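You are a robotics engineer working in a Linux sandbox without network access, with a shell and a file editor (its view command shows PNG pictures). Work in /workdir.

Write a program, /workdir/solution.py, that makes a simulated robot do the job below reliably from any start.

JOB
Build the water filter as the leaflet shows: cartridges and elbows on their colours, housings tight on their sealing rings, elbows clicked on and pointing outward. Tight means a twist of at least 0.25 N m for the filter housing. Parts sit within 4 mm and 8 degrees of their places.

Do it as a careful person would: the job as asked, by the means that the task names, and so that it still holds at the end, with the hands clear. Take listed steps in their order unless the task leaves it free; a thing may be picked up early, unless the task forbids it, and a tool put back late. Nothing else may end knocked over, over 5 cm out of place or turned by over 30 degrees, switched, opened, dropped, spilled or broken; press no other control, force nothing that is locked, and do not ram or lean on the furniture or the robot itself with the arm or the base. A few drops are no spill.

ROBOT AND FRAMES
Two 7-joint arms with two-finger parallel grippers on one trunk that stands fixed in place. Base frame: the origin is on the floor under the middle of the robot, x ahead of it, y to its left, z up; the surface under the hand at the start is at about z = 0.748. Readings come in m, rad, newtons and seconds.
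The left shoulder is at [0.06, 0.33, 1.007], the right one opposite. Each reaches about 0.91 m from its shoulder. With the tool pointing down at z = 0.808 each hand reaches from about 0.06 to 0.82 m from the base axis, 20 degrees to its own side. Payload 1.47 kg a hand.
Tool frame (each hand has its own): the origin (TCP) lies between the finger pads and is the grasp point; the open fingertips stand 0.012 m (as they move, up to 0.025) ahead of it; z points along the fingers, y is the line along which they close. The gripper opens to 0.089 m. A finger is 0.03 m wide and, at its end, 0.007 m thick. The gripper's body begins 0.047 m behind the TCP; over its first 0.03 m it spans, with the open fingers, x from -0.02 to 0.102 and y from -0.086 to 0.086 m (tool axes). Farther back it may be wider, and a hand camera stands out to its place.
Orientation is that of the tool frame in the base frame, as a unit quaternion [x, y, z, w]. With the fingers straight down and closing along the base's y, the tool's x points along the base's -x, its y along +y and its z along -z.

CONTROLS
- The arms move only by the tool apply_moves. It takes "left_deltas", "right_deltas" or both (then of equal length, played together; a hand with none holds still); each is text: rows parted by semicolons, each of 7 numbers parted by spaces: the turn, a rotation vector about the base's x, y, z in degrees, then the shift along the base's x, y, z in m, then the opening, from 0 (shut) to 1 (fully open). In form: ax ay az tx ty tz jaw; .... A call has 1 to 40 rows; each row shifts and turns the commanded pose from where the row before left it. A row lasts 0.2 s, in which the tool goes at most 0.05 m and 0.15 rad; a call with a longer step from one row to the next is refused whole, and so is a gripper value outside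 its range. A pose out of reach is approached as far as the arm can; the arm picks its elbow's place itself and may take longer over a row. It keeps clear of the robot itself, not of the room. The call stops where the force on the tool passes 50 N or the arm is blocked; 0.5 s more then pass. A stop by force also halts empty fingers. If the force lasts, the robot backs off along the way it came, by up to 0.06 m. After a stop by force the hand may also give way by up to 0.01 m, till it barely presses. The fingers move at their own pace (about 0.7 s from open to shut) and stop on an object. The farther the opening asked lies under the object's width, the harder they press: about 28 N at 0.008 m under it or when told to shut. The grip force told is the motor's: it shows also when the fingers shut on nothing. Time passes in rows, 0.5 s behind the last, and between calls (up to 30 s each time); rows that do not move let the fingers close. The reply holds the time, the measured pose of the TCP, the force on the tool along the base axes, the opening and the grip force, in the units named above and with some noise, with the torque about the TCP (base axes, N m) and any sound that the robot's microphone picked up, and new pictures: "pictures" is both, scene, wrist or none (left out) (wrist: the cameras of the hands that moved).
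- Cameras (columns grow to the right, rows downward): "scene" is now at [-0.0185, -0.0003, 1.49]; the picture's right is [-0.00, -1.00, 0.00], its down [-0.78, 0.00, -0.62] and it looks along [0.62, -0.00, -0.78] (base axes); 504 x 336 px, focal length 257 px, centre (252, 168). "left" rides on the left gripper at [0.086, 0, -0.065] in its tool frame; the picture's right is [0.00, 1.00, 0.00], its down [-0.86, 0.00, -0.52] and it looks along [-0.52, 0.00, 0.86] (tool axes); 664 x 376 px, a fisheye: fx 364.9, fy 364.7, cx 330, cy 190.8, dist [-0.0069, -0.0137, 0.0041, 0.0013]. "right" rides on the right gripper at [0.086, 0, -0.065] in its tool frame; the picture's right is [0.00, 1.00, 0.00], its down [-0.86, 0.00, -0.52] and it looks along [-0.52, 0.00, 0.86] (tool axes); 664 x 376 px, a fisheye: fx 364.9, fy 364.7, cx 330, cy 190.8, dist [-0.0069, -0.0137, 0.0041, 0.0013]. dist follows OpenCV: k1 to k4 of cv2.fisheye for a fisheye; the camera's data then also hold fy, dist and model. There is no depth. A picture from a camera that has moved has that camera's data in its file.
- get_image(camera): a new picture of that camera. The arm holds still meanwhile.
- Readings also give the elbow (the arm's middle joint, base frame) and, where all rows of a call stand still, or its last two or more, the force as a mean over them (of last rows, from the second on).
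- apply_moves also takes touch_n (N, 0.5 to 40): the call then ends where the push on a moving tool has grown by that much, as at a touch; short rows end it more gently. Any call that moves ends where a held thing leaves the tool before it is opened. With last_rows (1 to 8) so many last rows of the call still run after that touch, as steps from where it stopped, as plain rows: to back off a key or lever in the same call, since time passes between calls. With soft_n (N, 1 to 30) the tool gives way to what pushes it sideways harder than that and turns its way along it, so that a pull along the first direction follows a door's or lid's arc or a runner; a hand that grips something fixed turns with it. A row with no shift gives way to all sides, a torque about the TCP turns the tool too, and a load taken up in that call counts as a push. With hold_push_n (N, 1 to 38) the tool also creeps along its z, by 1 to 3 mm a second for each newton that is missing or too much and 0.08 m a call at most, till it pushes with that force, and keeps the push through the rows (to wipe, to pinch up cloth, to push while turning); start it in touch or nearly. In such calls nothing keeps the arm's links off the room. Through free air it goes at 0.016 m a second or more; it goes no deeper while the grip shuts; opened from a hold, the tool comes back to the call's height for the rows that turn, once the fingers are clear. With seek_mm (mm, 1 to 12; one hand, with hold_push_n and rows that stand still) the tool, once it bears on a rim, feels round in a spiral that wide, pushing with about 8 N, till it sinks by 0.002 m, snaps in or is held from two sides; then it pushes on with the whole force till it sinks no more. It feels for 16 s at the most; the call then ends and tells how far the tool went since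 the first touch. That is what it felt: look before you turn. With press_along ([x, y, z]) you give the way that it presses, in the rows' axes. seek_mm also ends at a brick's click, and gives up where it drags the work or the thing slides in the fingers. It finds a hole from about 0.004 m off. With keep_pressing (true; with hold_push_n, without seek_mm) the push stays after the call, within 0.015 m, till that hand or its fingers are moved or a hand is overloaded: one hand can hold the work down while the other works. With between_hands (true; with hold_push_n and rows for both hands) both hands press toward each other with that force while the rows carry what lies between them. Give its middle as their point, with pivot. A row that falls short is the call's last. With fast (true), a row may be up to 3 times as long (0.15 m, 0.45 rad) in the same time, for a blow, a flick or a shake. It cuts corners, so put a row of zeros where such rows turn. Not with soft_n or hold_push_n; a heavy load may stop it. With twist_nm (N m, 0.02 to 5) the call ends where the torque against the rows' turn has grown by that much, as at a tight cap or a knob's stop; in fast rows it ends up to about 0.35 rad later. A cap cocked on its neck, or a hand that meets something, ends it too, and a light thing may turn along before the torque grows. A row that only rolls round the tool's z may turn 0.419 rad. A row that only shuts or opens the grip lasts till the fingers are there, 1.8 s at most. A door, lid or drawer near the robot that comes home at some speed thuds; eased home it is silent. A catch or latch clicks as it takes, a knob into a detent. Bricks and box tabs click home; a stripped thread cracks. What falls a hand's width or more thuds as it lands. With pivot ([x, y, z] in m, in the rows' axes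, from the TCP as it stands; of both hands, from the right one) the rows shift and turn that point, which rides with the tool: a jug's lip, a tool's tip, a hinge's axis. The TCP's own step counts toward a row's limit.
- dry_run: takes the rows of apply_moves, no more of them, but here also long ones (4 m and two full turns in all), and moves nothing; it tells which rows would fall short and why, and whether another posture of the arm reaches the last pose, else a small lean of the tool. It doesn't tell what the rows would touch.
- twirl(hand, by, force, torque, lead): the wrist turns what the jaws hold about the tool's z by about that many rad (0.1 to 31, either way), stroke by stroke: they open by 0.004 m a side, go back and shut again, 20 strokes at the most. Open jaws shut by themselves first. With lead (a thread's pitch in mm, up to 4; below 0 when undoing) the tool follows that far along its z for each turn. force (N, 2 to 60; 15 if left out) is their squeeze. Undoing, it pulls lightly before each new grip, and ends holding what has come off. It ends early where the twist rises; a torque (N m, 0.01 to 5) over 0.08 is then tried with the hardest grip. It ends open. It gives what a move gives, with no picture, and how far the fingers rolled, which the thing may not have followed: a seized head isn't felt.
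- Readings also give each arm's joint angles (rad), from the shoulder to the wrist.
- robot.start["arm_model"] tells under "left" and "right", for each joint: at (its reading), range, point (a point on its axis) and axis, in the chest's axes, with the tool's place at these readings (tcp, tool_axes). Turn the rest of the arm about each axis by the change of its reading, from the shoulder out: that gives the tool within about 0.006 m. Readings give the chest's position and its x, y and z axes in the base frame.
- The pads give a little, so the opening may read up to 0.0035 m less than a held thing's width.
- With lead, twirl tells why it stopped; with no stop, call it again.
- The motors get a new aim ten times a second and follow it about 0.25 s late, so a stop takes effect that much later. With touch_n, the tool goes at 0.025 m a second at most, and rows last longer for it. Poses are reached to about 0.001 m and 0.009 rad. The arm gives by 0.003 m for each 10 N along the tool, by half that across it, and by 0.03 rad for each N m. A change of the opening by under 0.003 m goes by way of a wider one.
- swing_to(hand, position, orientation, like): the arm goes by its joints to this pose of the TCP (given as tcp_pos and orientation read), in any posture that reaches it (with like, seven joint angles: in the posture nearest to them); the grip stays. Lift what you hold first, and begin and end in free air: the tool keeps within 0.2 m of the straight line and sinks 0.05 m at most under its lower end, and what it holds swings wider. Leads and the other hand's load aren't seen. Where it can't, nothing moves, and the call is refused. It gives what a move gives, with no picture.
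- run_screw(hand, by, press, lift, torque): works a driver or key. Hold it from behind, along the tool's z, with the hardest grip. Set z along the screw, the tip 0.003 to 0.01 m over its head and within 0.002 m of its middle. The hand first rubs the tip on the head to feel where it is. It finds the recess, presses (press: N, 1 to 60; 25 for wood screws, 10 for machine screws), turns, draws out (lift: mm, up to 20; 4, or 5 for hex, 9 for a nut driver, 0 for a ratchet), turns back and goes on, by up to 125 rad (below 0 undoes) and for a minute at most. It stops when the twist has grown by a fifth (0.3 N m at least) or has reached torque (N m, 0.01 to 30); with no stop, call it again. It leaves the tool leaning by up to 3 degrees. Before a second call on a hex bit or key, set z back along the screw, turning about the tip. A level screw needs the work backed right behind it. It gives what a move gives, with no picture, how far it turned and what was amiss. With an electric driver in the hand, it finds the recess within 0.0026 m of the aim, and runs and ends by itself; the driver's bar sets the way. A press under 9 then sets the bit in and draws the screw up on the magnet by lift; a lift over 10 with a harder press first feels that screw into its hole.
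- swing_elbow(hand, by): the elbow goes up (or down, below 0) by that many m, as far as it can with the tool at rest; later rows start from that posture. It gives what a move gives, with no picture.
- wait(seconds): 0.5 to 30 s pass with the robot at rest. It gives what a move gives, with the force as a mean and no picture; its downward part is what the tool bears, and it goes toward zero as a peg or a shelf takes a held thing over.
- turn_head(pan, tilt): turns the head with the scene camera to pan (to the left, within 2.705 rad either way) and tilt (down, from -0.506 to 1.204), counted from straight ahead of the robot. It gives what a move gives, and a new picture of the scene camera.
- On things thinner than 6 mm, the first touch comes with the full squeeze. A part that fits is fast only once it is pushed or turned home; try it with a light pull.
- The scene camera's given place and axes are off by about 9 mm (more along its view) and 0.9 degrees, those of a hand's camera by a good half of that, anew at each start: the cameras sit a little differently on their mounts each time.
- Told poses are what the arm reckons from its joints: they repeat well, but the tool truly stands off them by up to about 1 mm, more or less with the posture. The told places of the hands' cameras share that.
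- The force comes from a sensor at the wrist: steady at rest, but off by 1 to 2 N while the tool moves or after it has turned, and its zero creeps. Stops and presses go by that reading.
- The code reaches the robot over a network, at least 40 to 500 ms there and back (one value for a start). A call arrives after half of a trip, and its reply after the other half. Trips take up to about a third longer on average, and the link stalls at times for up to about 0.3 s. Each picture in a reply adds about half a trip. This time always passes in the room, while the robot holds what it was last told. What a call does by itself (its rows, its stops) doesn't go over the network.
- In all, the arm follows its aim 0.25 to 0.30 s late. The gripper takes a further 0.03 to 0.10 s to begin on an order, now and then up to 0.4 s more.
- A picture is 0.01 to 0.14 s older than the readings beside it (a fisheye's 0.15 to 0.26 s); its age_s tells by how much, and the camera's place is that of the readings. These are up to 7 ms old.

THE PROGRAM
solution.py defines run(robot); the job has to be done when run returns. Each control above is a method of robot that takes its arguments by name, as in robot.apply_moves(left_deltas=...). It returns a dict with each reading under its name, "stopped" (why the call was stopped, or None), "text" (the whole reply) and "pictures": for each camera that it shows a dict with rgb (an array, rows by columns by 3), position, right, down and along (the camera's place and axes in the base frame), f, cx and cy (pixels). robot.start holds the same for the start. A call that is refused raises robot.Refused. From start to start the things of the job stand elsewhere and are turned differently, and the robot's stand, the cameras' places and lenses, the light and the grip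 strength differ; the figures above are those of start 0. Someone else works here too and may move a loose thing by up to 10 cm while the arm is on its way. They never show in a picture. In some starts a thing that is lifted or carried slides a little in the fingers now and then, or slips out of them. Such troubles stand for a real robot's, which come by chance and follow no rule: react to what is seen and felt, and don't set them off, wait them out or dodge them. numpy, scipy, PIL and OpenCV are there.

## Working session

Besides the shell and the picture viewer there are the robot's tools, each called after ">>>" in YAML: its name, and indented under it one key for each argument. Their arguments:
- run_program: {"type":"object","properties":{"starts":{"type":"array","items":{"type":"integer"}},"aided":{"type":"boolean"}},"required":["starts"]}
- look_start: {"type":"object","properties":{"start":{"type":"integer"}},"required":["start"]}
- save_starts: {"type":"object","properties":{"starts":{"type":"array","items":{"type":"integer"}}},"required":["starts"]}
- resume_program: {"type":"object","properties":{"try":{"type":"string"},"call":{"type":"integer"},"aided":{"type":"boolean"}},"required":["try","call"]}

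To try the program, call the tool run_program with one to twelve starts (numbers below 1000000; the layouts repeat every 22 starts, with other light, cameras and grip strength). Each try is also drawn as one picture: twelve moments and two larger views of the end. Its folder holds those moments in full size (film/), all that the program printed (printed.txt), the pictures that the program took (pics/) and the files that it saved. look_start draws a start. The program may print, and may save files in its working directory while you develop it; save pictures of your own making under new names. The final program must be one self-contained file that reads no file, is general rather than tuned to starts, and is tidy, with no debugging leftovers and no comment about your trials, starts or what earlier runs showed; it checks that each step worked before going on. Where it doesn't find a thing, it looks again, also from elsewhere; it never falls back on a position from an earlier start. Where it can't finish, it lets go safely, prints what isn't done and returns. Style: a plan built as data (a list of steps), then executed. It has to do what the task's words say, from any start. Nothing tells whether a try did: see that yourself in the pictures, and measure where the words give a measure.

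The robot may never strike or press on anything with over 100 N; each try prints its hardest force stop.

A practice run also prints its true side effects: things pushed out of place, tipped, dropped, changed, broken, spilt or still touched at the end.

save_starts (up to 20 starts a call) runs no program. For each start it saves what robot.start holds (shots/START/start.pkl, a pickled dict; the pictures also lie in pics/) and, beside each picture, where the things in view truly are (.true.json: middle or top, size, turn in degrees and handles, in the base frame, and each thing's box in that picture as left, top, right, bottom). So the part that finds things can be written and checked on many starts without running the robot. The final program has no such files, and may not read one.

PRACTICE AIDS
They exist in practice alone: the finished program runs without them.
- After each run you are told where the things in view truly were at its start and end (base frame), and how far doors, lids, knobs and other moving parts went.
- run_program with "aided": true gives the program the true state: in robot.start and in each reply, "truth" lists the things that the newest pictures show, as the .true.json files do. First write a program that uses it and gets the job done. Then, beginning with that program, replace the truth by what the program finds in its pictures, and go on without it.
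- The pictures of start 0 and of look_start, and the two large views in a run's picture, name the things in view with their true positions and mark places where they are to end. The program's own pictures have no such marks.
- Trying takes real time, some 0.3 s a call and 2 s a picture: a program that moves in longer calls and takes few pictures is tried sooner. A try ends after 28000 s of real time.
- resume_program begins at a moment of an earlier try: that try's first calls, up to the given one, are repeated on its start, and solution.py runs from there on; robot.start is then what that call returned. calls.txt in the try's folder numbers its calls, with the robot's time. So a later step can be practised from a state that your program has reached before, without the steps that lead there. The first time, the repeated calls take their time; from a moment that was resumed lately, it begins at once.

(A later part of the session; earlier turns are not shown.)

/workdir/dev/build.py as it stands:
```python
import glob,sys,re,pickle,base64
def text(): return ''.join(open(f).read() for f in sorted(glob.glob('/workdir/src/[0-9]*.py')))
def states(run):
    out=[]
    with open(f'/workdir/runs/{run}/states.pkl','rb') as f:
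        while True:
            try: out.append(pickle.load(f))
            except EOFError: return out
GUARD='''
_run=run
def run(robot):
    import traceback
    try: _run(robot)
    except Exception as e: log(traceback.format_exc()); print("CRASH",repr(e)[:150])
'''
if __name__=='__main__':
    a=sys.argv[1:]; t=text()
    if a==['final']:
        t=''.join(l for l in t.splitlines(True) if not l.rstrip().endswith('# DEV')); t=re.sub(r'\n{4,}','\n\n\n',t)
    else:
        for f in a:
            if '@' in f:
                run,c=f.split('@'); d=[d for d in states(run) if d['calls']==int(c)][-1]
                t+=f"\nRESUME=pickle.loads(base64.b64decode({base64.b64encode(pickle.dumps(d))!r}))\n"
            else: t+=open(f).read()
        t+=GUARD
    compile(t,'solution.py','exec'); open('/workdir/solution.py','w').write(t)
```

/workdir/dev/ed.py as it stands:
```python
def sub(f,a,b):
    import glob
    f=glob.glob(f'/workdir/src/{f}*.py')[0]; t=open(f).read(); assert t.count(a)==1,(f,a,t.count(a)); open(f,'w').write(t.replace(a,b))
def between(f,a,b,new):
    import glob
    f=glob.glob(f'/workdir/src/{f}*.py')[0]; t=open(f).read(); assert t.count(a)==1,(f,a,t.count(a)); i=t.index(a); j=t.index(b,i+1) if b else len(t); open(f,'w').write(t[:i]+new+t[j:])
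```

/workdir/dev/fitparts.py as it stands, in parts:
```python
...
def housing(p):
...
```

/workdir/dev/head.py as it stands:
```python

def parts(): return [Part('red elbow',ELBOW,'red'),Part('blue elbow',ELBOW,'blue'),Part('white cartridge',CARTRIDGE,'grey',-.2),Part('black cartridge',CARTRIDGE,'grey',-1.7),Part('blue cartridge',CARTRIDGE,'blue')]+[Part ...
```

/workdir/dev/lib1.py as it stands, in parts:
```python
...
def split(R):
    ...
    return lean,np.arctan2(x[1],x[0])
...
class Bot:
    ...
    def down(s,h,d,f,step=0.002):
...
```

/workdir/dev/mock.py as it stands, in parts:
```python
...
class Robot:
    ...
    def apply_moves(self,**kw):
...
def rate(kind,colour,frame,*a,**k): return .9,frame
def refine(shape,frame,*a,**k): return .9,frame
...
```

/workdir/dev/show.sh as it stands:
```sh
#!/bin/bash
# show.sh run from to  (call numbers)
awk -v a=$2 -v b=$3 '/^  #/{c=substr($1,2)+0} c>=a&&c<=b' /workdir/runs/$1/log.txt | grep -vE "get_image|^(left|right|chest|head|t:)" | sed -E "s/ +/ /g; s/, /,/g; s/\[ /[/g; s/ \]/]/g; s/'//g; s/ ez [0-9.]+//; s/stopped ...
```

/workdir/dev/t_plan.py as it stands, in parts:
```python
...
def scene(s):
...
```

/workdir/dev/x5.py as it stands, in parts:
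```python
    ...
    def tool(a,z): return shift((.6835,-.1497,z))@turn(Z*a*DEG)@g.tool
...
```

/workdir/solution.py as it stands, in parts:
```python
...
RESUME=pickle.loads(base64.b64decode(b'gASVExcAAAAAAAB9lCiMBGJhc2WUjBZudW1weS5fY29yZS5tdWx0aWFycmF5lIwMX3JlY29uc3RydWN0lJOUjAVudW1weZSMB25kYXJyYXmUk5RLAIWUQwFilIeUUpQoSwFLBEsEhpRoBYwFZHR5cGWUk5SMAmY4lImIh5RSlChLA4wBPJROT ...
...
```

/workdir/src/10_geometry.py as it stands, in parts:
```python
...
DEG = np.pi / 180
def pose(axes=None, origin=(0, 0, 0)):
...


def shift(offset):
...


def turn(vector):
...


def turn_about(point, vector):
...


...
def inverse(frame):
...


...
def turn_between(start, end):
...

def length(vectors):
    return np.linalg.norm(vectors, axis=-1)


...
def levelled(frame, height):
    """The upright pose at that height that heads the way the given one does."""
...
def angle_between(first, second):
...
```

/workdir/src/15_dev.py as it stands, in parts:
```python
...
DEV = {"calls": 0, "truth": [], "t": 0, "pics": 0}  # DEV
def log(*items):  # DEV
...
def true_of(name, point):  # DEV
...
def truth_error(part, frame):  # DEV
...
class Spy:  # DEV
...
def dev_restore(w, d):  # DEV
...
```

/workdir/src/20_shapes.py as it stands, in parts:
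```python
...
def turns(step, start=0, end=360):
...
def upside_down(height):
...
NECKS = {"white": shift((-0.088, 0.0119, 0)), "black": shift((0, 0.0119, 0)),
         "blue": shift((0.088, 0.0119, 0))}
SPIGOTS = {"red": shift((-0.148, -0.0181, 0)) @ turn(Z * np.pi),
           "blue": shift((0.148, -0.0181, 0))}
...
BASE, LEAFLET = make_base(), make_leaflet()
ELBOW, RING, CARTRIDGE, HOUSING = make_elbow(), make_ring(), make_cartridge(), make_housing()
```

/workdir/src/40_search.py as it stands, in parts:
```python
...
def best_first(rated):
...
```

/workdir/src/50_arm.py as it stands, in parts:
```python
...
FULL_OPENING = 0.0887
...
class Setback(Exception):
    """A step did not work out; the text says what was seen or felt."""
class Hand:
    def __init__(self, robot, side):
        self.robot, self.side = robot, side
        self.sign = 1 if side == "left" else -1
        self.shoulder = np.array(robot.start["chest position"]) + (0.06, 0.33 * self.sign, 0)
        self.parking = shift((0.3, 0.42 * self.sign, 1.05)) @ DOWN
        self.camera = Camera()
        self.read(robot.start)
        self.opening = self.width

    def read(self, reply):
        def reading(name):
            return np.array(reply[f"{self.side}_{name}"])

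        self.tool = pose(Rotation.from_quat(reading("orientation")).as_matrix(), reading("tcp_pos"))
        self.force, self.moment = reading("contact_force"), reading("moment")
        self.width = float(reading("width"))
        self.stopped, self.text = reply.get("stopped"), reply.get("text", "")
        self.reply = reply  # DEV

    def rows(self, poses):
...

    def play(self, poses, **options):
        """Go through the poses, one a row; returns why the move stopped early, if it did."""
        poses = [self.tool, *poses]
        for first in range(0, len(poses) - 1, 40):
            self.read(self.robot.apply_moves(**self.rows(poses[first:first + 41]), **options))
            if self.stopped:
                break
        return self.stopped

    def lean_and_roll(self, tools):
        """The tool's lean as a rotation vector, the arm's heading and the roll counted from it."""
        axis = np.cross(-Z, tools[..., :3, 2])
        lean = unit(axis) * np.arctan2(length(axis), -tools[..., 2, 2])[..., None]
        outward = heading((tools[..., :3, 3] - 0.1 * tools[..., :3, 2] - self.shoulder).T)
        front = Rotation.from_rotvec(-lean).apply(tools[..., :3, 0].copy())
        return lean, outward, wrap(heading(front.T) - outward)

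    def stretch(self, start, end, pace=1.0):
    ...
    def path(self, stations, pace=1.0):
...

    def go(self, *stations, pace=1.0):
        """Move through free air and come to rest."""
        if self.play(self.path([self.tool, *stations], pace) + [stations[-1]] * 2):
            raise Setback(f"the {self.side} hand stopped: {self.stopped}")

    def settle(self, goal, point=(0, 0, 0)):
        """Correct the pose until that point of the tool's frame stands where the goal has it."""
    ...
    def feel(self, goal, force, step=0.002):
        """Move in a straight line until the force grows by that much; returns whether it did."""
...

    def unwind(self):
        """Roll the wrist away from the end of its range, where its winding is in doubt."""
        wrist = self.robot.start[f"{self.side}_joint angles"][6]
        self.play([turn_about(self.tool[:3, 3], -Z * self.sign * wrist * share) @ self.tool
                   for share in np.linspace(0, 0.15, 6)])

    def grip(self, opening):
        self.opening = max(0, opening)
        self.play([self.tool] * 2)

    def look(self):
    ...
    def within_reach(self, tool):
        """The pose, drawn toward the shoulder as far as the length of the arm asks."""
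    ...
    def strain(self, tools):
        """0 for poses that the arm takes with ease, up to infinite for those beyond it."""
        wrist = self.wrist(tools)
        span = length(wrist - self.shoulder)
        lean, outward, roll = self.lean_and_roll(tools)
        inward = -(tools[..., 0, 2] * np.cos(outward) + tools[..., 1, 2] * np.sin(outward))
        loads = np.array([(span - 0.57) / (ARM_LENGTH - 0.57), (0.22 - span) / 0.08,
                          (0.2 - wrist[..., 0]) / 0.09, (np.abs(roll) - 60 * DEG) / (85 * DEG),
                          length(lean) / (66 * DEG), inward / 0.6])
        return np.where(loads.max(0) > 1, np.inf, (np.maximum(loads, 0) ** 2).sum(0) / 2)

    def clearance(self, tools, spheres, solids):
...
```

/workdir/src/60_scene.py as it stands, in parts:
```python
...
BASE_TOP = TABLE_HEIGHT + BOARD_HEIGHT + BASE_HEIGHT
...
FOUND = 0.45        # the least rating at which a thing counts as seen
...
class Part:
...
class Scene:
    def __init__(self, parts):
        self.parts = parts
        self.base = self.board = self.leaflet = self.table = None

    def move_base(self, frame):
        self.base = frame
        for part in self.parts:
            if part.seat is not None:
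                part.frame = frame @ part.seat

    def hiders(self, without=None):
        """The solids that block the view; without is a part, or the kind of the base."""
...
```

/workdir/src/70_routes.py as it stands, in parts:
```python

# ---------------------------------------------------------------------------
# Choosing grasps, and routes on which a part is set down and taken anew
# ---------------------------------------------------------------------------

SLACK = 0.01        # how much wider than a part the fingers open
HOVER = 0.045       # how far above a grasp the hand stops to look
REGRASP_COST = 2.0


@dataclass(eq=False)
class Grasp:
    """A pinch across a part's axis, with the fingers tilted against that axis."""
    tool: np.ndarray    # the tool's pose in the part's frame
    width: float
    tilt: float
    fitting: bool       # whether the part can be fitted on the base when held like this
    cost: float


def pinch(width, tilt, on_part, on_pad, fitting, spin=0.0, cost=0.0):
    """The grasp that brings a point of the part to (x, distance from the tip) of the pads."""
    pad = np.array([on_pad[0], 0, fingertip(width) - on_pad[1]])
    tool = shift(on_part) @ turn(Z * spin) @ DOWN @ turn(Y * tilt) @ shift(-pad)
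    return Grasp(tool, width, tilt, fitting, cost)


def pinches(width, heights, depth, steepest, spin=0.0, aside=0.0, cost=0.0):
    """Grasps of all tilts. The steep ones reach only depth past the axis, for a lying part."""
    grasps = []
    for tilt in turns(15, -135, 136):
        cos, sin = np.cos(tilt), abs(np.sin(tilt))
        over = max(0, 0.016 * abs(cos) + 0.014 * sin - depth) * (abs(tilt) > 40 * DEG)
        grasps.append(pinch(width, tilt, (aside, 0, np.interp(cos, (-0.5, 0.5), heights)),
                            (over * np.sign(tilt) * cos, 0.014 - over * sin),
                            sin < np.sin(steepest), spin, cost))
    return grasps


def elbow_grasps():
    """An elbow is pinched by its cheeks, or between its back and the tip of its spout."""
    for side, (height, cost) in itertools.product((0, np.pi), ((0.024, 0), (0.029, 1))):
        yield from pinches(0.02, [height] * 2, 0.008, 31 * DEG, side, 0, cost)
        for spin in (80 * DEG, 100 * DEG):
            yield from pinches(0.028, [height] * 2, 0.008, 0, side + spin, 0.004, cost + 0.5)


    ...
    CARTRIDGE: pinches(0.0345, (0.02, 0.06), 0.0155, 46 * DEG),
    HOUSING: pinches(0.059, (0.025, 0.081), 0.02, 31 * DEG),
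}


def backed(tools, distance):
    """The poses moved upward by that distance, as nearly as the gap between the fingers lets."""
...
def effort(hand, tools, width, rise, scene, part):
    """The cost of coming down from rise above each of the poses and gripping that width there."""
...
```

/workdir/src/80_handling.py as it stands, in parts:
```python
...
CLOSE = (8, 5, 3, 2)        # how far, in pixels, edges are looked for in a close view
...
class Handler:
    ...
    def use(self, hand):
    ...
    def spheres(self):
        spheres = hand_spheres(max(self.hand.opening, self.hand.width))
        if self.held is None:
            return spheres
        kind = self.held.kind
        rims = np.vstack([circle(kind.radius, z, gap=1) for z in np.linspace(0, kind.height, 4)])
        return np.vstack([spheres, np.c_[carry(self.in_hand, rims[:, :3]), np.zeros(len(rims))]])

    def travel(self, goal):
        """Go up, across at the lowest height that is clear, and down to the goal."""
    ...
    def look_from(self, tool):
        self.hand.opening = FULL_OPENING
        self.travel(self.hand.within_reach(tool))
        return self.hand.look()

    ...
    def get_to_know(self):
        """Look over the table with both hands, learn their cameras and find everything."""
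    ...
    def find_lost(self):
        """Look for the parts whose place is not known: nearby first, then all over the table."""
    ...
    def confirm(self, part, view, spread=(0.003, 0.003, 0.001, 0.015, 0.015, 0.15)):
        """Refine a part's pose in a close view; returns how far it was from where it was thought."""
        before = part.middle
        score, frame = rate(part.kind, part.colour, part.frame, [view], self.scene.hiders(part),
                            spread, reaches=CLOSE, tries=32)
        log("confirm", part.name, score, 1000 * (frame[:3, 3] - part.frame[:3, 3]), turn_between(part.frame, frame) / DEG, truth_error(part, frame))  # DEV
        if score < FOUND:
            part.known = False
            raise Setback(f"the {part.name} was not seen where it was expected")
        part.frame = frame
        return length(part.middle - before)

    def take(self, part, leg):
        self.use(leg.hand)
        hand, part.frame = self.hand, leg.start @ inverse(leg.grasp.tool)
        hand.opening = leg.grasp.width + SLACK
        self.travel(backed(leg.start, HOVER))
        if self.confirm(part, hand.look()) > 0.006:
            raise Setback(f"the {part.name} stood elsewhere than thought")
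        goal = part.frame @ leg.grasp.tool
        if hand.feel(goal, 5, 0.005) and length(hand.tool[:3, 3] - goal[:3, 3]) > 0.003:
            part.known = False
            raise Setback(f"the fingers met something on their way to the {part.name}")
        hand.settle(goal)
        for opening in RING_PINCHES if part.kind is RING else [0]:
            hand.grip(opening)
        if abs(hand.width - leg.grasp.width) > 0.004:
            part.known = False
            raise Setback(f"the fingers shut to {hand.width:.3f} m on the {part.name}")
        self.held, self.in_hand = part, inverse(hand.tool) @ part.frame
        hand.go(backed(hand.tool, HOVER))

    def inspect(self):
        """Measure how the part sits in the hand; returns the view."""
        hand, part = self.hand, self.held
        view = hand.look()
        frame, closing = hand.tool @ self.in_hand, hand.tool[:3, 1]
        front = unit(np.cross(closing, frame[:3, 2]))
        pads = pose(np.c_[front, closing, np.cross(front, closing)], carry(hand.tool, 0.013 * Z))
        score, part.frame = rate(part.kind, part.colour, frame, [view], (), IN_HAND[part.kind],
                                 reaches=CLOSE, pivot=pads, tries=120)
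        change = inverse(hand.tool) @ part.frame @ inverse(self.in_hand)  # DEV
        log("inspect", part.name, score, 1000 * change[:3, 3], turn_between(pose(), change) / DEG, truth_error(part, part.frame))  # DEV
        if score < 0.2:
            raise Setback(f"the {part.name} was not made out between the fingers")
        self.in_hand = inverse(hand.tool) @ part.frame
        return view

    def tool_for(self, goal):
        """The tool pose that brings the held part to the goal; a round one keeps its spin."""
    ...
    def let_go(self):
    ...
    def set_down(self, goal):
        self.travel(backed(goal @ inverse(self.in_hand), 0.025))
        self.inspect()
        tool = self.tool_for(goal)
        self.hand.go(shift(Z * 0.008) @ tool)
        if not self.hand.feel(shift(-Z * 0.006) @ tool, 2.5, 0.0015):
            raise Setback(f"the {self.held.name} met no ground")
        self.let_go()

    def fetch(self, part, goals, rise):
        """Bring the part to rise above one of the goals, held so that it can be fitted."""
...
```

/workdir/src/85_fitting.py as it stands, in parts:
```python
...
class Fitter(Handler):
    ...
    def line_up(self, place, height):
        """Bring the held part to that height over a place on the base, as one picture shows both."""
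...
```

>>> resume_program:
  try: "013_start7"
  call: 153
  aided: true

```text
start 7: the program ran to its end; ended at 394 s after 42 calls; force stops 0; side effects: filter bowl is still touched; picture: runs/014_start7/film.png
truly, at the start (base frame, m): filter base middle [0.67, -0.06, 0.79], turned -90.0 degrees; sealing ring middle [0.525, 0.03, 0.77], turned -90.0 degrees; white filter cartridge middle [0.5, 0.221, 0.8], turned 45.0 degrees; sealing ring middle [0.525, -0.06, 0.77], turned -90.0 degrees; black filter cartridge middle [0.608, 0.302, 0.788], turned -67.0 degrees; sealing ring middle [0.525, -0.15, 0.77], turned -90.0 degrees; blue filter cartridge middle [0.525, 0.108, 0.8], turned -69.0 degrees; filter housing middle [0.54, -0.376, 0.809], turned 57.0 degrees; filter housing middle [0.403, -0.26, 0.777], turned -85.0 degrees; filter housing middle [0.823, -0.389, 0.777], turned -109.0 degrees; red elbow connector middle [0.646, -0.271, 0.776], turned -77.0 degrees; blue elbow connector middle [0.44, -0.104, 0.764], turned 17.0 degrees; green draining board middle [0.62, -0.06, 0.758], turned -90.0 degrees
truly, at the end (base frame, m): filter base middle [0.671, -0.06, 0.79], turned -91.0 degrees; sealing ring middle [0.525, 0.03, 0.77], turned -90.0 degrees; white filter cartridge middle [0.5, 0.221, 0.8], turned 45.0 degrees; sealing ring middle [0.525, -0.06, 0.77], turned -90.0 degrees; black filter cartridge middle [0.608, 0.302, 0.788], turned -67.0 degrees; sealing ring middle [0.681, -0.147, 0.798], turned -132.0 degrees; blue filter cartridge middle [0.682, -0.148, 0.836], turned -99.0 degrees; filter housing middle [0.681, -0.148, 0.85], turned 155.0 degrees; filter housing middle [0.403, -0.26, 0.777], turned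 -85.0 degrees; filter housing middle [0.823, -0.389, 0.777], turned -109.0 degrees; red elbow connector middle [0.664, 0.096, 0.823], turned -103.0 degrees; blue elbow connector middle [0.651, -0.211, 0.816], turned -76.0 degrees; green draining board middle [0.62, -0.06, 0.758], turned -90.0 degrees; water filter leaflet middle [0.89, -0.066, 0.881], turned -90.0 degrees
None [-3.1  1.5  4. ] [ 0.15 -0.27  0.03] T[0.683, -0.148, 0.85] 0/169
84 0.11 2.0 164.0 -90.0  | 79 0.63 1.3 159.0 -90.0  | 74 0.86 1.2 158.0 -90.0  | 67 0.55 0.2 158.0 -90.0  | 61 0.61 1.5 158.0 -90.0  | 55 0.87 0.2 158.0 -90.0  | 49 0.66 0.3 158.0 -90.0  | 43 0.4 0.1 158.0 -90.0  | 38 0.69 0.2 158.0 -90.0  | 31 0.57 -0.4 157.0 -90.0  | 25 0.26 0.1 157.0 -90.0  | 20 0.84 0.1 157.0 -90.0  | 14 0.8 -0.1 157.0 -90.0  | 7 0.31 -0.1 157.0 -90.0  | 1 0.8 0.4 157.0 -90.0  | -5 0.47 0.0 157.0 -90.0  | -11 0.28 1.0 157.0 -90.0  | -16 0.9 0.8 157.0 -90.0  | -23 0.49 1.9 156.0 -90.0  | -29 0.24 1.5 156.0 -90.0  | -34 0.8 0.6 156.0 -90.0  | -41 0.73 0.3 156.0 -91.0  | -47 0.44 1.3 156.0 -91.0  | -52 0.91 0.0 156.0 -91.0  | -59 0.69 1.4 156.0 -91.0  | -65 0.54 1.3 156.0 -91.0  | -71 0.93 2.3 156.0 -91.0  | -77 0.78 1.9 155.0 -91.0  | -83 0.48 2.8 155.0 -91.0  | -89 0.65 2.2 155.0 -91.0  | -95 0.66 2.3 155.0 -91.0  |
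```

```bash
cd /workdir; cat > dev/x6.py <<'E'
def run(robot):
    w=DEV['worker']=Fitter(Spy(robot),parts()); P=w.scene.parts; dev_restore(w,RESUME); hand=w.hand; DEV['watch']='elbow'
    c=hand.tool.copy(); c0=c.copy(); rng=np.random.default_rng(1)
    for s in [.001]*5+[.004]*5+[.0003]*3+[0]:
        g=shift(np.abs(rng.normal(size=3))*s)@c0
        hand.read(w.hand.robot.apply_moves(**hand.rows([c,g,g,g]))); print(np.round(1000*(g-c)[:3,3],1),np.round(1000*(hand.tool-g)[:3,3],1),end=' | '); c=g
    place=SPIGOTS['blue']
    w.line_up(place,.022); zero=w.line_up(place,.02)
    def h(): log('height',1000*(hand.tool-zero)[:3,3])
    off=shift((.002,-.0015,0)); hand.go(off@w.aim); hand.feel(off@zero,3); h()
    hand.play([hand.tool]*3,hold_push_n=5,seek_mm=4,press_along=[0,0,-1]); h(); print(hand.text[-500:])
    w.inspect()
    hand.play([hand.tool]*10,hold_push_n=15,press_along=[0,0,-1]); h(); w.inspect()
    for k in range(3): hand.play([turn_about(w.held.frame[:3,3],Z*a*DEG)@hand.tool for a in (1,2,3,3,3)],twist_nm=.1)
    w.let_go(); hand.look()
E
python dev/build.py dev/head.py dev/x6.py 010_start7@51
```

```text
(no output)
```

>>> resume_program:
  try: "010_start7"
  call: 51
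  aided: true

```text
start 7: the program ran to its end; ended at 177 s after 31 calls; force stops 0; side effects: none; picture: runs/015_start7/film.png
truly, at the start (base frame, m): filter base middle [0.67, -0.06, 0.79], turned -90.0 degrees; sealing ring middle [0.525, 0.03, 0.77], turned -90.0 degrees; white filter cartridge middle [0.5, 0.221, 0.8], turned 45.0 degrees; sealing ring middle [0.525, -0.06, 0.77], turned -90.0 degrees; black filter cartridge middle [0.608, 0.302, 0.788], turned -67.0 degrees; sealing ring middle [0.525, -0.15, 0.77], turned -90.0 degrees; blue filter cartridge middle [0.525, 0.108, 0.8], turned -69.0 degrees; filter housing middle [0.54, -0.376, 0.809], turned 57.0 degrees; filter housing middle [0.403, -0.26, 0.777], turned -85.0 degrees; filter housing middle [0.823, -0.389, 0.777], turned -109.0 degrees; red elbow connector middle [0.646, -0.271, 0.776], turned -77.0 degrees; blue elbow connector middle [0.44, -0.104, 0.764], turned 17.0 degrees; green draining board middle [0.62, -0.06, 0.758], turned -90.0 degrees
truly, at the end (base frame, m): filter base middle [0.67, -0.06, 0.79], turned -90.0 degrees; sealing ring middle [0.525, 0.03, 0.77], turned -90.0 degrees; white filter cartridge middle [0.5, 0.221, 0.8], turned 45.0 degrees; sealing ring middle [0.525, -0.06, 0.77], turned -90.0 degrees; black filter cartridge middle [0.608, 0.302, 0.788], turned -67.0 degrees; sealing ring middle [0.525, -0.15, 0.77], turned -90.0 degrees; blue filter cartridge middle [0.525, 0.108, 0.8], turned -69.0 degrees; filter housing middle [0.54, -0.376, 0.809], turned 57.0 degrees; filter housing middle [0.403, -0.26, 0.777], turned -85.0 degrees; filter housing middle [0.823, -0.389, 0.777], turned -109.0 degrees; red elbow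 connector middle [0.661, 0.096, 0.823], turned -101.0 degrees; blue elbow connector middle [0.653, -0.211, 0.816], turned -83.0 degrees; green draining board middle [0.62, -0.06, 0.758], turned -90.0 degrees; water filter leaflet middle [0.89, -0.066, 0.881], turned -90.0 degrees
[0.3 0.8 0.3] [-0.   0.2 -0. ] | [1.  0.1 0.1] [-0.3 -0.3 -0.3] | [-0.8 -0.3 -0.1] [-0.6  0.2 -0.2] | [-0.2 -0.6  0.2] [-0.3 -0.3 -0.5] | [ 0.4  0.1 -0.1] [-0.7 -0.4 -0.5] | [ 1.7 -0.   0.7] [-0.4  0.4 -0.1] | [ 0.7  0.9 -1.1] [ 0.2 -0.6  0.3] | [-2.   4.1  4. ] [ 0.3 -0.1  0.2] | [ 9.7  2.4 -3.3] [-0.2 -0.2  0.4] | [-9.2 -6.7  0.2] [-0.2 -0.1 -0.2] | [-1.1 -0.5 -0.8] [-0.3 -0.3  0.5] | [-0.  -0.1  0.1] [-0.3 -0.2  0.3] | [-0.5  0.3 -0.1] [ 0.1 -0.5  0.4] | [-0.2 -0.5 -0.1] [-0.7  0.1  0.7] | ight_joint angles: [0.841, 0.794, -0.869, 1.545, 0.641, 1.134, 1.606]
right_elbow: [0.2451, -0.1829, 1.1879]
right joints allow a turn about the tool's z of: [1.571, -5.061]
the right tool went since the first touch: [-0.001, 0.0024, -0.0059]
chest position: [0.0, -0.0, 1.0072]
chest axes: [[1.0, 0.0, 0.0], [0.0, 1.0, 0.0], [0.0, 0.0, 1.0]]
head pan, tilt: [-0.131, 0.866]
stopped in row 3 (right hand): it sank and bears again, or is held from two sides; the commanded pose is now the measured one
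```

```bash
cd /workdir; dev/show.sh 015_start7 66 200 330 | grep -vE "^(leg|sight|line)" | sed -E 's/\{touch_n: [0-9.]+\}/f/; s/twist_nm/tw/; s/hold_push_n/hp/'
```

```text
inspect blue elbow 0.798 [-0.909 -0.009 1.044] [1. -0.6 -12.1] TRUE err [0.3 -1.1 0.1] at [0.652,-0.211,0.843] tilt 1/1.0 yaw -78.0
 #67 r n10 p [0.6521,-0.2114,0.8537] F [0.1,0.5,0.2] Mz 0.01 w 0.02 27.6 T[0.652,-0.212,0.833] 0/-90
 #68 r n5 p [0.6521,-0.2106,0.8546] F [0.1,0.4,0.0] Mz 0.01 w 0.02 28 T[0.652,-0.212,0.834] 0/-89
inspect blue elbow 0.761 [0.015 -0.239 -0.198] [0.165 -0.053 0.001] TRUE err [1. -1.2 0.3] at [0.652,-0.212,0.834] tilt 0/0.4 yaw -89.0
 #70 r n5 p [0.6516,-0.2114,0.8524] F [0.1,0.1,0.0] Mz 0.0 w 0.02 28.3 T[0.652,-0.212,0.832] 0/-89
 #71 r n5 p [0.6529,-0.2116,0.8523] F [0.3,0.0,0.0] Mz 0.0 w 0.02 27.9 T[0.653,-0.213,0.832] 0/-89
 #72 r n11 f p [0.653,-0.2126,0.8501] F [-0.1,0.4,0.6] Mz 0.0 w 0.02 28.1 TOUCH 3 T[0.653,-0.214,0.829] 0/-90
height [1.4 -1.6 17.5]
 #73 r n3 {hp: 5,seek_mm: 4} p [0.652,-0.2103,0.8443] F [0.3,0.6,-0.8] Mz 0.0 w 0.02 28.1 stopped in row 3 (right hand): it sank and bears again,or is held from two sides {the right tool went since the first touch: [-0.001,0.0024,-0.0059]} T[0.652,-0.211,0.823] 0/-90
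height [0.4 0.7 11.7]
inspect blue elbow 0.763 [0.125 0.119 0.151] [0.263 0.440 0.276] TRUE err [0.6 -2.1 0.9] at [0.652,-0.211,0.823] tilt 0/0.3 yaw -90.0
 #75 r n10 {hp: 15} p [0.6521,-0.2104,0.8364] F [-9.4,-0.5,15.9] Mz 0.02 w 0.0196 27.4 {heard: snap} T[0.652,-0.211,0.815] 0/-89
height [0.5 0.6 3.8]
inspect blue elbow 0.774 [-0.298 -0.174 0.115] [-1.037 -0.447 -0.610] TRUE err [0.6 -1.7 0.8] at [0.652,-0.211,0.815] tilt 0/1.1 yaw -89.0
 #77 r n5 {tw: 0.1} p [0.6521,-0.2105,0.8364] F [-0.9,0.3,-0.2] Mz -0.03 w 0.0196 27.9 stopped in row 3 (right hand): the torque grew by the amount asked T[0.652,-0.211,0.815] 0/-88
 #78 r n5 {tw: 0.1} p [0.6523,-0.2105,0.8364] F [0.3,-0.1,-0.2] Mz -0.01 w 0.0196 27.9 T[0.653,-0.211,0.816] 0/-85
 #79 r n5 {tw: 0.1} p [0.6524,-0.2104,0.8364] F [0.0,-0.1,0.1] Mz -0.04 w 0.0196 28.4 T[0.653,-0.211,0.816] 0/-83
 #80 r n2 p [0.6525,-0.2102,0.8357] F [0.1,0.0,0.0] Mz 0.0 w 0.0296 0.1 T[0.653,-0.211,0.816] 0/-83
 #81 r n7 p [0.6541,-0.2103,0.881] F [0.1,0.0,0.0] Mz -0.01 w 0.0296 0.1 T[0.653,-0.211,0.816] 0/-83
```

```bash
cd /workdir/dev; export OMP_NUM_THREADS=1 OPENBLAS_NUM_THREADS=1; cp -r ../src ../src_bak1; python - <<'E'
from ed import *
# ---- geometry
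sub('10','''def length(vectors):''','''def apart(first, second):
    """How far two poses differ, with a turn counted at an arm of 0.1 m."""
    return max(length(first[:3, 3] - second[:3, 3]), 0.1 * length(turn_between(first, second)))


def length(vectors):''')
# ---- arm
sub('50','''        self.opening = self.width

''','''        self.aim, self.opening = self.tool, self.width      # what the arm was last told
        self.shunned = []       # tool poses at which something went wrong

''')
sub('50','''        self.force, self.moment = reading("contact_force"), reading("moment")
        self.width = float(reading("width"))
        self.stopped, self.text = reply.get("stopped"), reply.get("text", "")
''','''        self.width = float(reading("width"))
        self.stopped, self.heard = reply.get("stopped"), str(reply.get("heard", ""))
''')
between('50','    def play(self','    def lean_and_roll','''    def play(self, poses, **options):
        """Go through the poses, one a row; returns why the move stopped early, if it did."""
        for first in range(0, len(poses), 40):
            aims = [self.aim, *poses[first:first + 40]]
            try:
                self.read(self.robot.apply_moves(**self.rows(aims), **options))
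            except self.robot.Refused as refusal:
                raise Setback(f"a move was refused: {refusal}") from refusal
            last = aims[-1]
            share = 1 if self.stopped or "hold_push_n" in options or apart(self.tool, last) > 0.0015 else 0.2
            self.aim = (shift(share * (self.tool - last)[:3, 3])
                        @ turn_about(last[:3, 3], share * turn_between(last, self.tool)) @ last)
            if self.stopped:
                break
        return self.stopped

''')
between('50','    def go(self','    def unwind','''    def go(self, *stations, pace=1.0, within=0.03):
        """Move through free air and come to rest that near the last station."""
        goal = stations[-1]
        if self.play(self.path([self.aim, *stations], pace) + [goal] * 2):
            raise Setback(f"the {self.side} hand {self.stopped}")
        if 0.0015 < apart(self.tool, goal) < 0.008:
            self.play([goal] * 3)
        if apart(self.tool, goal) > within:
            self.shunned.append(goal)
            raise Setback(f"the {self.side} arm fell short of a pose")

    def feel(self, goal, force, step=0.002):
        """Move in a straight line until the force grows by that much; returns whether it did."""
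        offset = goal[:3, 3] - self.aim[:3, 3]
        shares = np.linspace(1, 0, int(length(offset) / step) + 2)[1:]
        return bool(self.play([shift(-share * offset) @ goal for share in shares] + [goal] * 2,
                              touch_n=force))

    def press(self, poses, force, **options):
        """Go through the poses while pushing straight down."""
        return self.play(poses, hold_push_n=force, press_along=[0, 0, -1], **options)

''')
sub('50','self.play([self.tool] * 2)','self.play([self.aim] * 2)')
sub('50','''                          length(lean) / (66 * DEG), inward / 0.6])
        return np.where(loads.max(0) > 1, np.inf, (np.maximum(loads, 0) ** 2).sum(0) / 2)
''','''                          length(lean) / (66 * DEG), inward / 0.6,
                          (-self.sign * outward - 30 * DEG) / (25 * DEG)])
        dislike = sum(np.exp(-(((tools - tool) / (0.25, 0.25, 0.25, 0.06)) ** 2).sum((-2, -1)))
                      for tool in self.shunned)
        return np.where(loads.max(0) > 1, np.inf, (np.maximum(loads, 0) ** 2).sum(0) / 2 + dislike)
''')
# ---- routes
sub('70','''pinches(0.02, [height] * 2, 0.008, 31 * DEG, side, 0, cost)''','''pinches(0.02, [height] * 2, 0.008, 0 if side else 31 * DEG, side, 0, cost)''')
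sub('70','''    """An elbow is pinched by its cheeks, or between its back and the tip of its spout."""''','''    """An elbow is pinched by its cheeks, or between its back and the tip of its spout.

    To be fitted, it is held by its cheeks with the spout toward the camera."""''')
sub('70','''    HOUSING: pinches(0.059, (0.025, 0.081), 0.02, 31 * DEG),
}
''','''    HOUSING: pinches(0.059, (0.025, 0.081), 0.02, 31 * DEG),
}
SCREWING_GRASPS = [pinch(0.059, tilt, Z * 0.084, (0, 0.014), True) for tilt in turns(5, -25, 26)]
''')
open('../src/70_routes.py','a').write('''

def best_stroke(hands, scene, part, frame):
    """The hand, its first pose and the angle of a long and easy clockwise stroke on a housing."""
    strokes = []
    for hand, grasp in itertools.product(hands, SCREWING_GRASPS):
        tools = np.array([frame @ turn(Z * spin) @ grasp.tool for spin in turns(10)])
        costs = effort(hand, tools, grasp.width, HOVER, scene, part) + abs(grasp.tilt)
        for count in range(4, 19, 2):
            worst = np.max([np.roll(costs, back) for back in range(count + 1)], axis=0)
            strokes.append((-worst.min() - 6 / count, hand, tools[worst.argmin()], count * 10 * DEG))
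    merit, *stroke = best_first(strokes)[0]
    log("stroke", merit, stroke[0].side, angle_between(stroke[1][:3, 2], -Z) / DEG, stroke[2] / DEG)  # DEV
    if np.isinf(merit):
        raise Setback(f"no hand can turn the {part.name}")
    return stroke
''')
# ---- handling
sub('80','''        self.hand.opening = FULL_OPENING
        self.travel(self.hand.within_reach(tool))''','''        if self.held is None:
            self.hand.opening = FULL_OPENING
        self.travel(self.hand.within_reach(tool))''')
sub('80','''        if hand.feel(goal, 5, 0.005) and length(hand.tool[:3, 3] - goal[:3, 3]) > 0.003:
            part.known = False
            raise Setback(f"the fingers met something on their way to the {part.name}")
        hand.settle(goal)
''','''        hand.feel(goal, 5, 0.005)
        if apart(hand.tool, goal) > 0.003:
            part.known = False
            hand.shunned.append(goal)
            raise Setback(f"the fingers did not get round the {part.name}")
''')
sub('80','''            part.known = False
            raise Setback(f"the fingers shut''','''            part.known = False
            hand.shunned.append(goal)
            raise Setback(f"the fingers shut''')
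sub('80','if score < 0.2:','if score < 0.75 * FOUND:')
sub('80','''        self.hand.go(shift(Z * 0.008) @ tool)
''','''        self.hand.go(shift(Z * 0.008) @ tool, within=0.006)
''')
open('../src/85_fitting.py','w').write('''

# ---------------------------------------------------------------------------
# Fitting the parts on the base
# ---------------------------------------------------------------------------

# Heights of a part's lower end above the top of the base: where it is home, where it meets
# the rim of its seat, and where it is brought to.
HOME = {ELBOW: 0.0025, RING: 0.0, CARTRIDGE: 0.0005, HOUSING: 0.0045}
RIM = {ELBOW: 0.017, RING: 0.0175, CARTRIDGE: 0.0236, HOUSING: 0.0175}
ABOVE = {ELBOW: 0.032, RING: 0.036, CARTRIDGE: 0.038, HOUSING: 0.096}
ON_BOARD = (0.004, 0.004, 0.001, 0.004, 0.004, 0.02)
SEATED = (0.001, 0.001, 0.001, 0.01, 0.01, 0.1)
ASKEW = (0.003, 0.003, 0.006, 0.2, 0.2, 0.2)
PITCH = 0.004
RUNNING, TIGHTENING = (0.06, 0.15), (0.015, 0.38)   # turn of a row, and twist that ends a stroke


class Fitter(Handler):
    def sight_base(self, view):
        """Refine the base's pose in a close view; returns it as that view shows it."""
        scene = self.scene
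        score, frame = refine(BASE.shape, scene.base, [view], ON_BOARD, scene.hiders(BASE), CLOSE,
                              tries=12)
        t = true_of("base", frame[:3, 3])  # DEV
        log("sight base", score, 1000 * (frame[:3, 3] - scene.base[:3, 3]), turn_between(scene.base, frame) / DEG, t and f"TRUE err {np.round(1000 * (frame[:3, 3] - t['centre'] - 0.006 * Z), 1)} {t['centre']} {t['yaw']}")  # DEV
        scene.base_known = score > FOUND
        if not scene.base_known:
            raise Setback("the filter base was not seen where it was expected")
        scene.move_base(levelled(frame, BASE_TOP))
        return frame

    def bring(self, part, place):
        kind = part.kind
        goals = [self.scene.base @ place @ shift(Z * (HOME[kind] + 0.008))]
        if kind is CARTRIDGE:
            goals.append(goals[0] @ upside_down(kind.height))
        self.fetch(part, goals, ABOVE[kind] - HOME[kind] - 0.008)
        if (self.hand.tool @ self.in_hand)[2, 2] < 0:
            self.in_hand = self.in_hand @ upside_down(kind.height)

    def line_up(self, place, height):
        """Bring the held part to that height over a place, as pictures that hold both show them.

        Returns the tool pose at which the part would be level with the top of the base."""
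        for _ in range(3):
            seat = self.sight_base(self.inspect()) @ place
            tool = self.tool_for(levelled(seat, seat[2, 3] + height))
            way = apart(self.hand.tool, tool)
            log("line up", 1000 * (tool[:3, 3] - self.hand.tool[:3, 3]))  # DEV
            self.hand.go(tool, pace=0.3, within=0.002)
            if way < 0.004:
                break
        return shift(-Z * height) @ tool

    def lower(self, place):
        """Lower the held part until it bears, feeling for the opening if it meets the rim."""
        hand, part = self.hand, self.held
        rim = RIM[part.kind]
        for _ in range(2):
            bottom = self.line_up(place, rim + 0.004)
            hand.feel(bottom, 3, 0.0015)
            log("lowered", part.name, hand.tool[2, 3] - bottom[2, 3])  # DEV
            if hand.tool[2, 3] - bottom[2, 3] > rim - 0.003 and part.kind is not RING:
                hand.press([hand.aim] * 3, 5, seek_mm=4)
                log("sought", part.name, hand.tool[2, 3] - bottom[2, 3])  # DEV
            if hand.tool[2, 3] - bottom[2, 3] < rim - 0.002:
                return
            hand.go(shift(Z * 0.008) @ hand.aim)
        raise Setback(f"the {part.name} did not go over the rim of its seat")

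    def sits_home(self, part, place):
        """Look at a part that was let go on its place; returns whether it is home."""
        view, kind = self.hand.look(), part.kind
        base, home = self.sight_base(view), place @ shift(Z * HOME[kind])
        rated = [rate(kind, part.colour, base @ home @ shift(Z * rise), [view], self.scene.hiders(part),
                      spread, reaches=CLOSE, tries=tries)
                 for rise, spread, tries in ((0, SEATED, 32), (0.006, ASKEW, 120))]
        score, part.frame = rated[int(rated[1][0] > rated[0][0] + 0.06)]
        off = inverse(base @ home) @ part.frame
        angle = angle_between(off[:3, 2], Z) if kind.round else length(turn_between(pose(), off))
        log("VERIFY", part.name, rated[0][0], rated[1][0], 1000 * off[:3, 3], angle / DEG, truth_error(part, part.frame))  # DEV
        part.known = score > 0.75 * FOUND
        return part.known and length(off[:3, 3]) < 0.0035 and angle < 6 * DEG

    def leave(self, part, place):
        """Let go of a part on its place, and count it as fitted if it is seen to be home."""
        self.let_go()
        if not self.sits_home(part, place):
            raise Setback(f"the {part.name} was not seen home on its place")
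        part.seat = place @ shift(Z * HOME[part.kind])

    def slip_on(self, part, place):
        self.bring(part, place)
        self.lower(place)
        self.leave(part, place)

    def click_on(self, part, place):
        self.bring(part, place)
        self.lower(place)
        hand = self.hand
        for force in (15, 20, 26):
            hand.press([hand.aim] * 10, force)
            if "snap" in hand.heard:
                break
        if not hand.feel(shift(Z * 0.005) @ hand.aim, 3, 0.0007):
            raise Setback(f"the {part.name} came off at a light pull")
        for _ in range(3):
            seat = self.sight_base(self.inspect()) @ place
            angle = turn_between(part.frame, seat)[2]
            if abs(angle) < 2.5 * DEG:
                break
            hand.go(turn_about(seat[:3, 3], Z * angle) @ hand.aim, pace=0.3)
        self.leave(part, place)

    def screw_on(self, part, place):
        if part.seat is None:
            self.bring(part, place)
            bottom = self.line_up(place, ABOVE[HOUSING] - 0.002)
            if self.hand.feel(shift(Z * (RIM[HOUSING] + 0.006)) @ bottom, 4, 0.005):
                raise Setback(f"the {part.name} met something on its way over the cartridge")
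            self.lower(place)
            self.let_go()
            part.seat = place @ shift(Z * HOME[HOUSING])
        self.turn_until_tight(part)
        if not self.sits_home(part, place):
            raise Setback(f"the {part.name} was not seen home on its ring")

    def turn_until_tight(self, part):
        """Run a housing down stroke by stroke, then tighten it slowly with a new grip."""
        frame = self.scene.base @ part.seat
        hand, first, sweep = best_stroke(self.hands, self.scene, part, frame)

        def at(angle):
            return shift(-Z * PITCH * angle / (2 * np.pi)) @ turn_about(frame[:3, 3], -Z * angle) @ first

        self.use(hand)
        hand.opening = loose = 2 * HOUSING.radius + SLACK
        self.travel(backed(first, HOVER))
        hand.feel(first, 5, 0.005)
        if apart(hand.tool, first) > 0.003:
            hand.shunned.append(first)
            raise Setback(f"the fingers did not get round the {part.name}")
        turned, stops = 0, 0
        while stops < 2 and turned < 7 * np.pi:
            step, twist = TIGHTENING if stops else RUNNING
            hand.go(*(at(angle) for angle in [0]))
            hand.grip(0)
            stopped = hand.press([at(angle) for angle in np.arange(step, 0.6 if stops else sweep, step)],
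                                 4, twist_nm=twist)
            stops = stops + 1 if "torque" in (stopped or "") else 0
            angle = sweep / 2 - turn_between(at(sweep / 2), hand.tool)[2]
            turned += max(angle, 0.3)
            hand.grip(loose)
            hand.play([at(back) for back in np.linspace(angle, 0, int(abs(angle) / 0.11) + 2)])
        log("turned", turned / DEG)  # DEV
        hand.go(backed(first, HOVER), pace=0.5)
        if stops < 2:
            raise Setback(f"the {part.name} turned without getting tight")
''')
sub('85','hand.go(*(at(angle) for angle in [0]))','hand.go(first)')
sub('60','''        self.base = self.board = self.leaflet = self.table = None
''','''        self.base = self.board = self.leaflet = self.table = None
        self.base_known = False
''')
sub('60','''        self.base = frame
''','''        self.base, self.base_known = frame, True
''')
open('../src/90_plan.py','w').write('''

# ---------------------------------------------------------------------------
# The plan, in the leaflet's order, and its execution
# ---------------------------------------------------------------------------

ATTEMPTS = 6


@dataclass
class Step:
    skill: object
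    part: str           # parts of the same name can stand in for each other
    place: np.ndarray
    where: str


def list_parts():
    return [Part("red elbow", ELBOW, "red"), Part("blue elbow", ELBOW, "blue"),
            Part("white cartridge", CARTRIDGE, "grey", -0.2),
            Part("black cartridge", CARTRIDGE, "grey", -1.7),
            Part("blue cartridge", CARTRIDGE, "blue"),
            *(Part("ring", RING, "dark line") for _ in NECKS),
            *(Part("housing", HOUSING, "pale") for _ in NECKS)]


def make_plan():
    plan = [Step(Fitter.click_on, f"{colour} elbow", place, f"{colour} spigot")
            for colour, place in SPIGOTS.items()]
    plan += [Step(Fitter.slip_on, "ring", place, f"{colour} neck") for colour, place in NECKS.items()]
    plan += [Step(Fitter.slip_on, f"{colour} cartridge", place, f"{colour} neck")
             for colour, place in NECKS.items()]
    plan += [Step(Fitter.screw_on, "housing", NECKS[colour], f"{colour} neck")
             for colour in ("black", "white", "blue")]
    return plan


def attempt(worker, step):
    """Try a step until it works or the attempts are used up; returns whether it worked."""
    log("=====", step.part, step.where)  # DEV
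    DEV["watch"] = step.part.split()[-1]  # DEV
    part = None
    for _ in range(ATTEMPTS):
        try:
            worker.recover()
            if part is None or part.seat is None:
                part = worker.choose(step.part, step.place)
            step.skill(worker, part, step.place)
            return True
        except Setback as setback:
            print(f"{step.part} on the {step.where}: {setback}")
            log("SETBACK", setback)  # DEV
    return False


def run(robot):
    robot = Spy(robot)  # DEV
    worker, plan, undone = Fitter(robot, list_parts()), make_plan(), []
    DEV["worker"] = worker  # DEV
    if "RESUME" in globals(): dev_restore(worker, RESUME); worker.get_to_know = lambda: 0; plan = plan[RESUME["step"]:]  # DEV
    worker.get_to_know()
    for step in plan:
        DEV["step"] = 11 - len(plan) + [s is step for s in plan].index(True)  # DEV
        if any(other.where == step.where for other in undone) or not attempt(worker, step):
            undone.append(step)
    worker.recover()
    worker.travel(worker.hand.parking)
    for step in undone:
        print(f"Not done: {step.part} on the {step.where}")
    if not undone:
        print("The water filter is built.")
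''')
open('../src/80_handling.py','a').write('''
    def choose(self, name, place):
        """The loose part of that name that is nearest to a place on the base."""
        loose = [part for part in self.scene.parts if part.name == name and part.known and part.seat is None]
        if not loose:
            raise Setback(f"no {name} was found")
        return min(loose, key=lambda part: length(part.middle - (self.scene.base @ place)[:3, 3]))

    def recover(self):
        """Get the hand empty and clear, and find again whatever is not where it was thought."""
        if self.held is not None:
            raise RuntimeError("held")
        self.find_lost()
''')
E
cat t_plan.py; sed -i 's/^def parts().*/parts=list_parts/' rp.py; cd ..; python dev/build.py; cd dev; python mock.py 7 2>&1 | grep -E "=====|SETBACK|stroke|Error|line [0-9]|leg" | cut -c1-170 | head -40
```

```text
from t_scene import *
import common,os,types
def scene(s):
    sc=Scene(parts())
    if os.path.exists(f'scene{s}.pkl'):
        d=pickle.load(open(f'scene{s}.pkl','rb')); sc.base,sc.board,sc.leaflet,sc.table=d['base'],d['board'],d['leaflet'],Solid(*d['table'])
        for p,f in zip(sc.parts,d['parts']): p.frame,p.known=f,True
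        return sc
    T=common.truth(s); g=lambda n:[t for t in T if all(w in t['name'] for w in n.split())]
    b=g('base')[0]; sc.base=shift([*b['centre'][:2],.796])@turn(Z*b['yaw']*DEG); b=g('board')[0]; sc.board=shift([*b['centre'][:2],.76])@turn(Z*b['yaw']*DEG)
    sc.leaflet=shift([b['centre'][0]+.305,b['centre'][1],.748]); sc.table=box((.25,1.05),(-.62,.62),(.708,.748))
    for p in sc.parts:
        t=g(p.name)[0]; T.remove(t); p.known=True
        p.frame=shift(t['centre'])@(turn(Z*(t['yaw']+90)*DEG)@turn(Y*np.pi/2) if t['tilt']>30 else turn(Z*t['yaw']*DEG))@shift(-Z*p.kind.height/2)
    return sc
def one(s):
  with contextlib.redirect_stdout(io.StringIO()) as o:
    sc=scene(s); rb=types.SimpleNamespace(start=common.load(s)); H=[Hand(rb,'left'),Hand(rb,'right')]; P=sc.parts; out=f"{s} leaflet {sc.leaflet[:2,3]-sc.board[:2,3]}"; t0=time.time()
    jobs=[(P[0],SPIGOTS['red'],.04),(P[1],SPIGOTS['blue'],.04)]+[(p,n@shift(Z*.008),.03) for p,n in zip(P[5:8],NECKS.values())]+[(p,n,.04) for p,n in zip(P[2:5],NECKS.values())]+[(p,NECKS[n]@shift(Z*.012),.085) for p,n in zip(P[8:],('black','white','blue'))]
    for p,seat,rise in jobs:
        goals=[sc.base@seat]+([sc.base@seat@upside_down(.08)] if p.kind is CARTRIDGE else []); out+=' | '+p.kind.name[0]
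        for k in range(5):
            leg=first_leg(H,sc,p,goals,rise)
            if leg is None: out+=' NONE'; break
            e=[effort(leg.hand,t[None],leg.grasp.width,r,sc,p)[0] for t,r in((leg.start,HOVER),(leg.end,rise if leg.last else HOVER))]
            out+=f" {leg.hand.side[0]}{leg.grasp.tilt/DEG:.0f}"+(f"({e[0]:.1f},{e[1]:.1f})" if max(e)>1.2 else '')
            p.frame=leg.end@inverse(leg.grasp.tool)
            if leg.last: break
        p.seat=seat; sc.move_base(sc.base)
  return out+f' t={time.time()-t0:.0f}',o.getvalue()
if __name__=='__main__':
    a=[int(a) for a in sys.argv[1:]]
    for o,l in Pool(2).imap(one,a or range(22)): print(o); print(l if a else '',end='')
===== red elbow red spigot
leg red elbow right tilt 15 w 0.02 cost 0.168 1.235 1.403 to [0.6526 0.0866 0.8065] [0. 0. 1.] True
===== blue elbow blue spigot
leg blue elbow right tilt 0 w 0.02 cost 0.01303 1.024 1.037 to [ 0.6522 -0.2094  0.8065] [0. 0. 1.] True
===== ring white neck
leg ring left tilt 0 w 0.059 cost 2.571 2.158 4.729 to [0.6825 0.0266 0.804 ] [0. 0. 1.] True
===== ring black neck
leg ring right tilt 0 w 0.059 cost 1.005 2.034 3.039 to [ 0.6824 -0.0614  0.804 ] [0. 0. 1.] True
===== ring blue neck
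leg ring right tilt 0 w 0.059 cost 1.097 1.904 3.001 to [ 0.6823 -0.1494  0.804 ] [0. 0. 1.] True
===== white cartridge white neck
leg white cartridge left tilt 15 w 0.0345 cost 0.02448 0.0393 0.06378 to [0.6825 0.0266 0.8045] [0. 0. 1.] True
===== black cartridge black neck
leg black cartridge left tilt 15 w 0.0345 cost 0.02654 0.1953 0.2218 to [ 0.6824 -0.0614  0.8045] [0. 0. 1.] True
===== blue cartridge blue neck
leg blue cartridge right tilt 15 w 0.0345 cost 0.1248 0.0393 0.1641 to [ 0.6823 -0.1494  0.8045] [0. 0. 1.] True
===== housing black neck
leg housing right tilt -90 w 0.059 cost 0.0007776 0.1213 3.386 to [ 0.352  -0.008   0.7775] [ 0.5   -0.866  0.   ] False
leg housing right tilt -30 w 0.059 cost 0.6781 0.7081 1.386 to [ 0.6824 -0.0614  0.8085] [0. 0. 1.] True
SETBACK the housing met something on its way over the cartridge
  File "/workdir/solution.py", line 1657, in run
  File "/workdir/solution.py", line 1645, in run
  File "/workdir/solution.py", line 1626, in attempt
  File "/workdir/solution.py", line 1421, in recover
    raise RuntimeError("held")
RuntimeError: held
CRASH RuntimeError('held')
```

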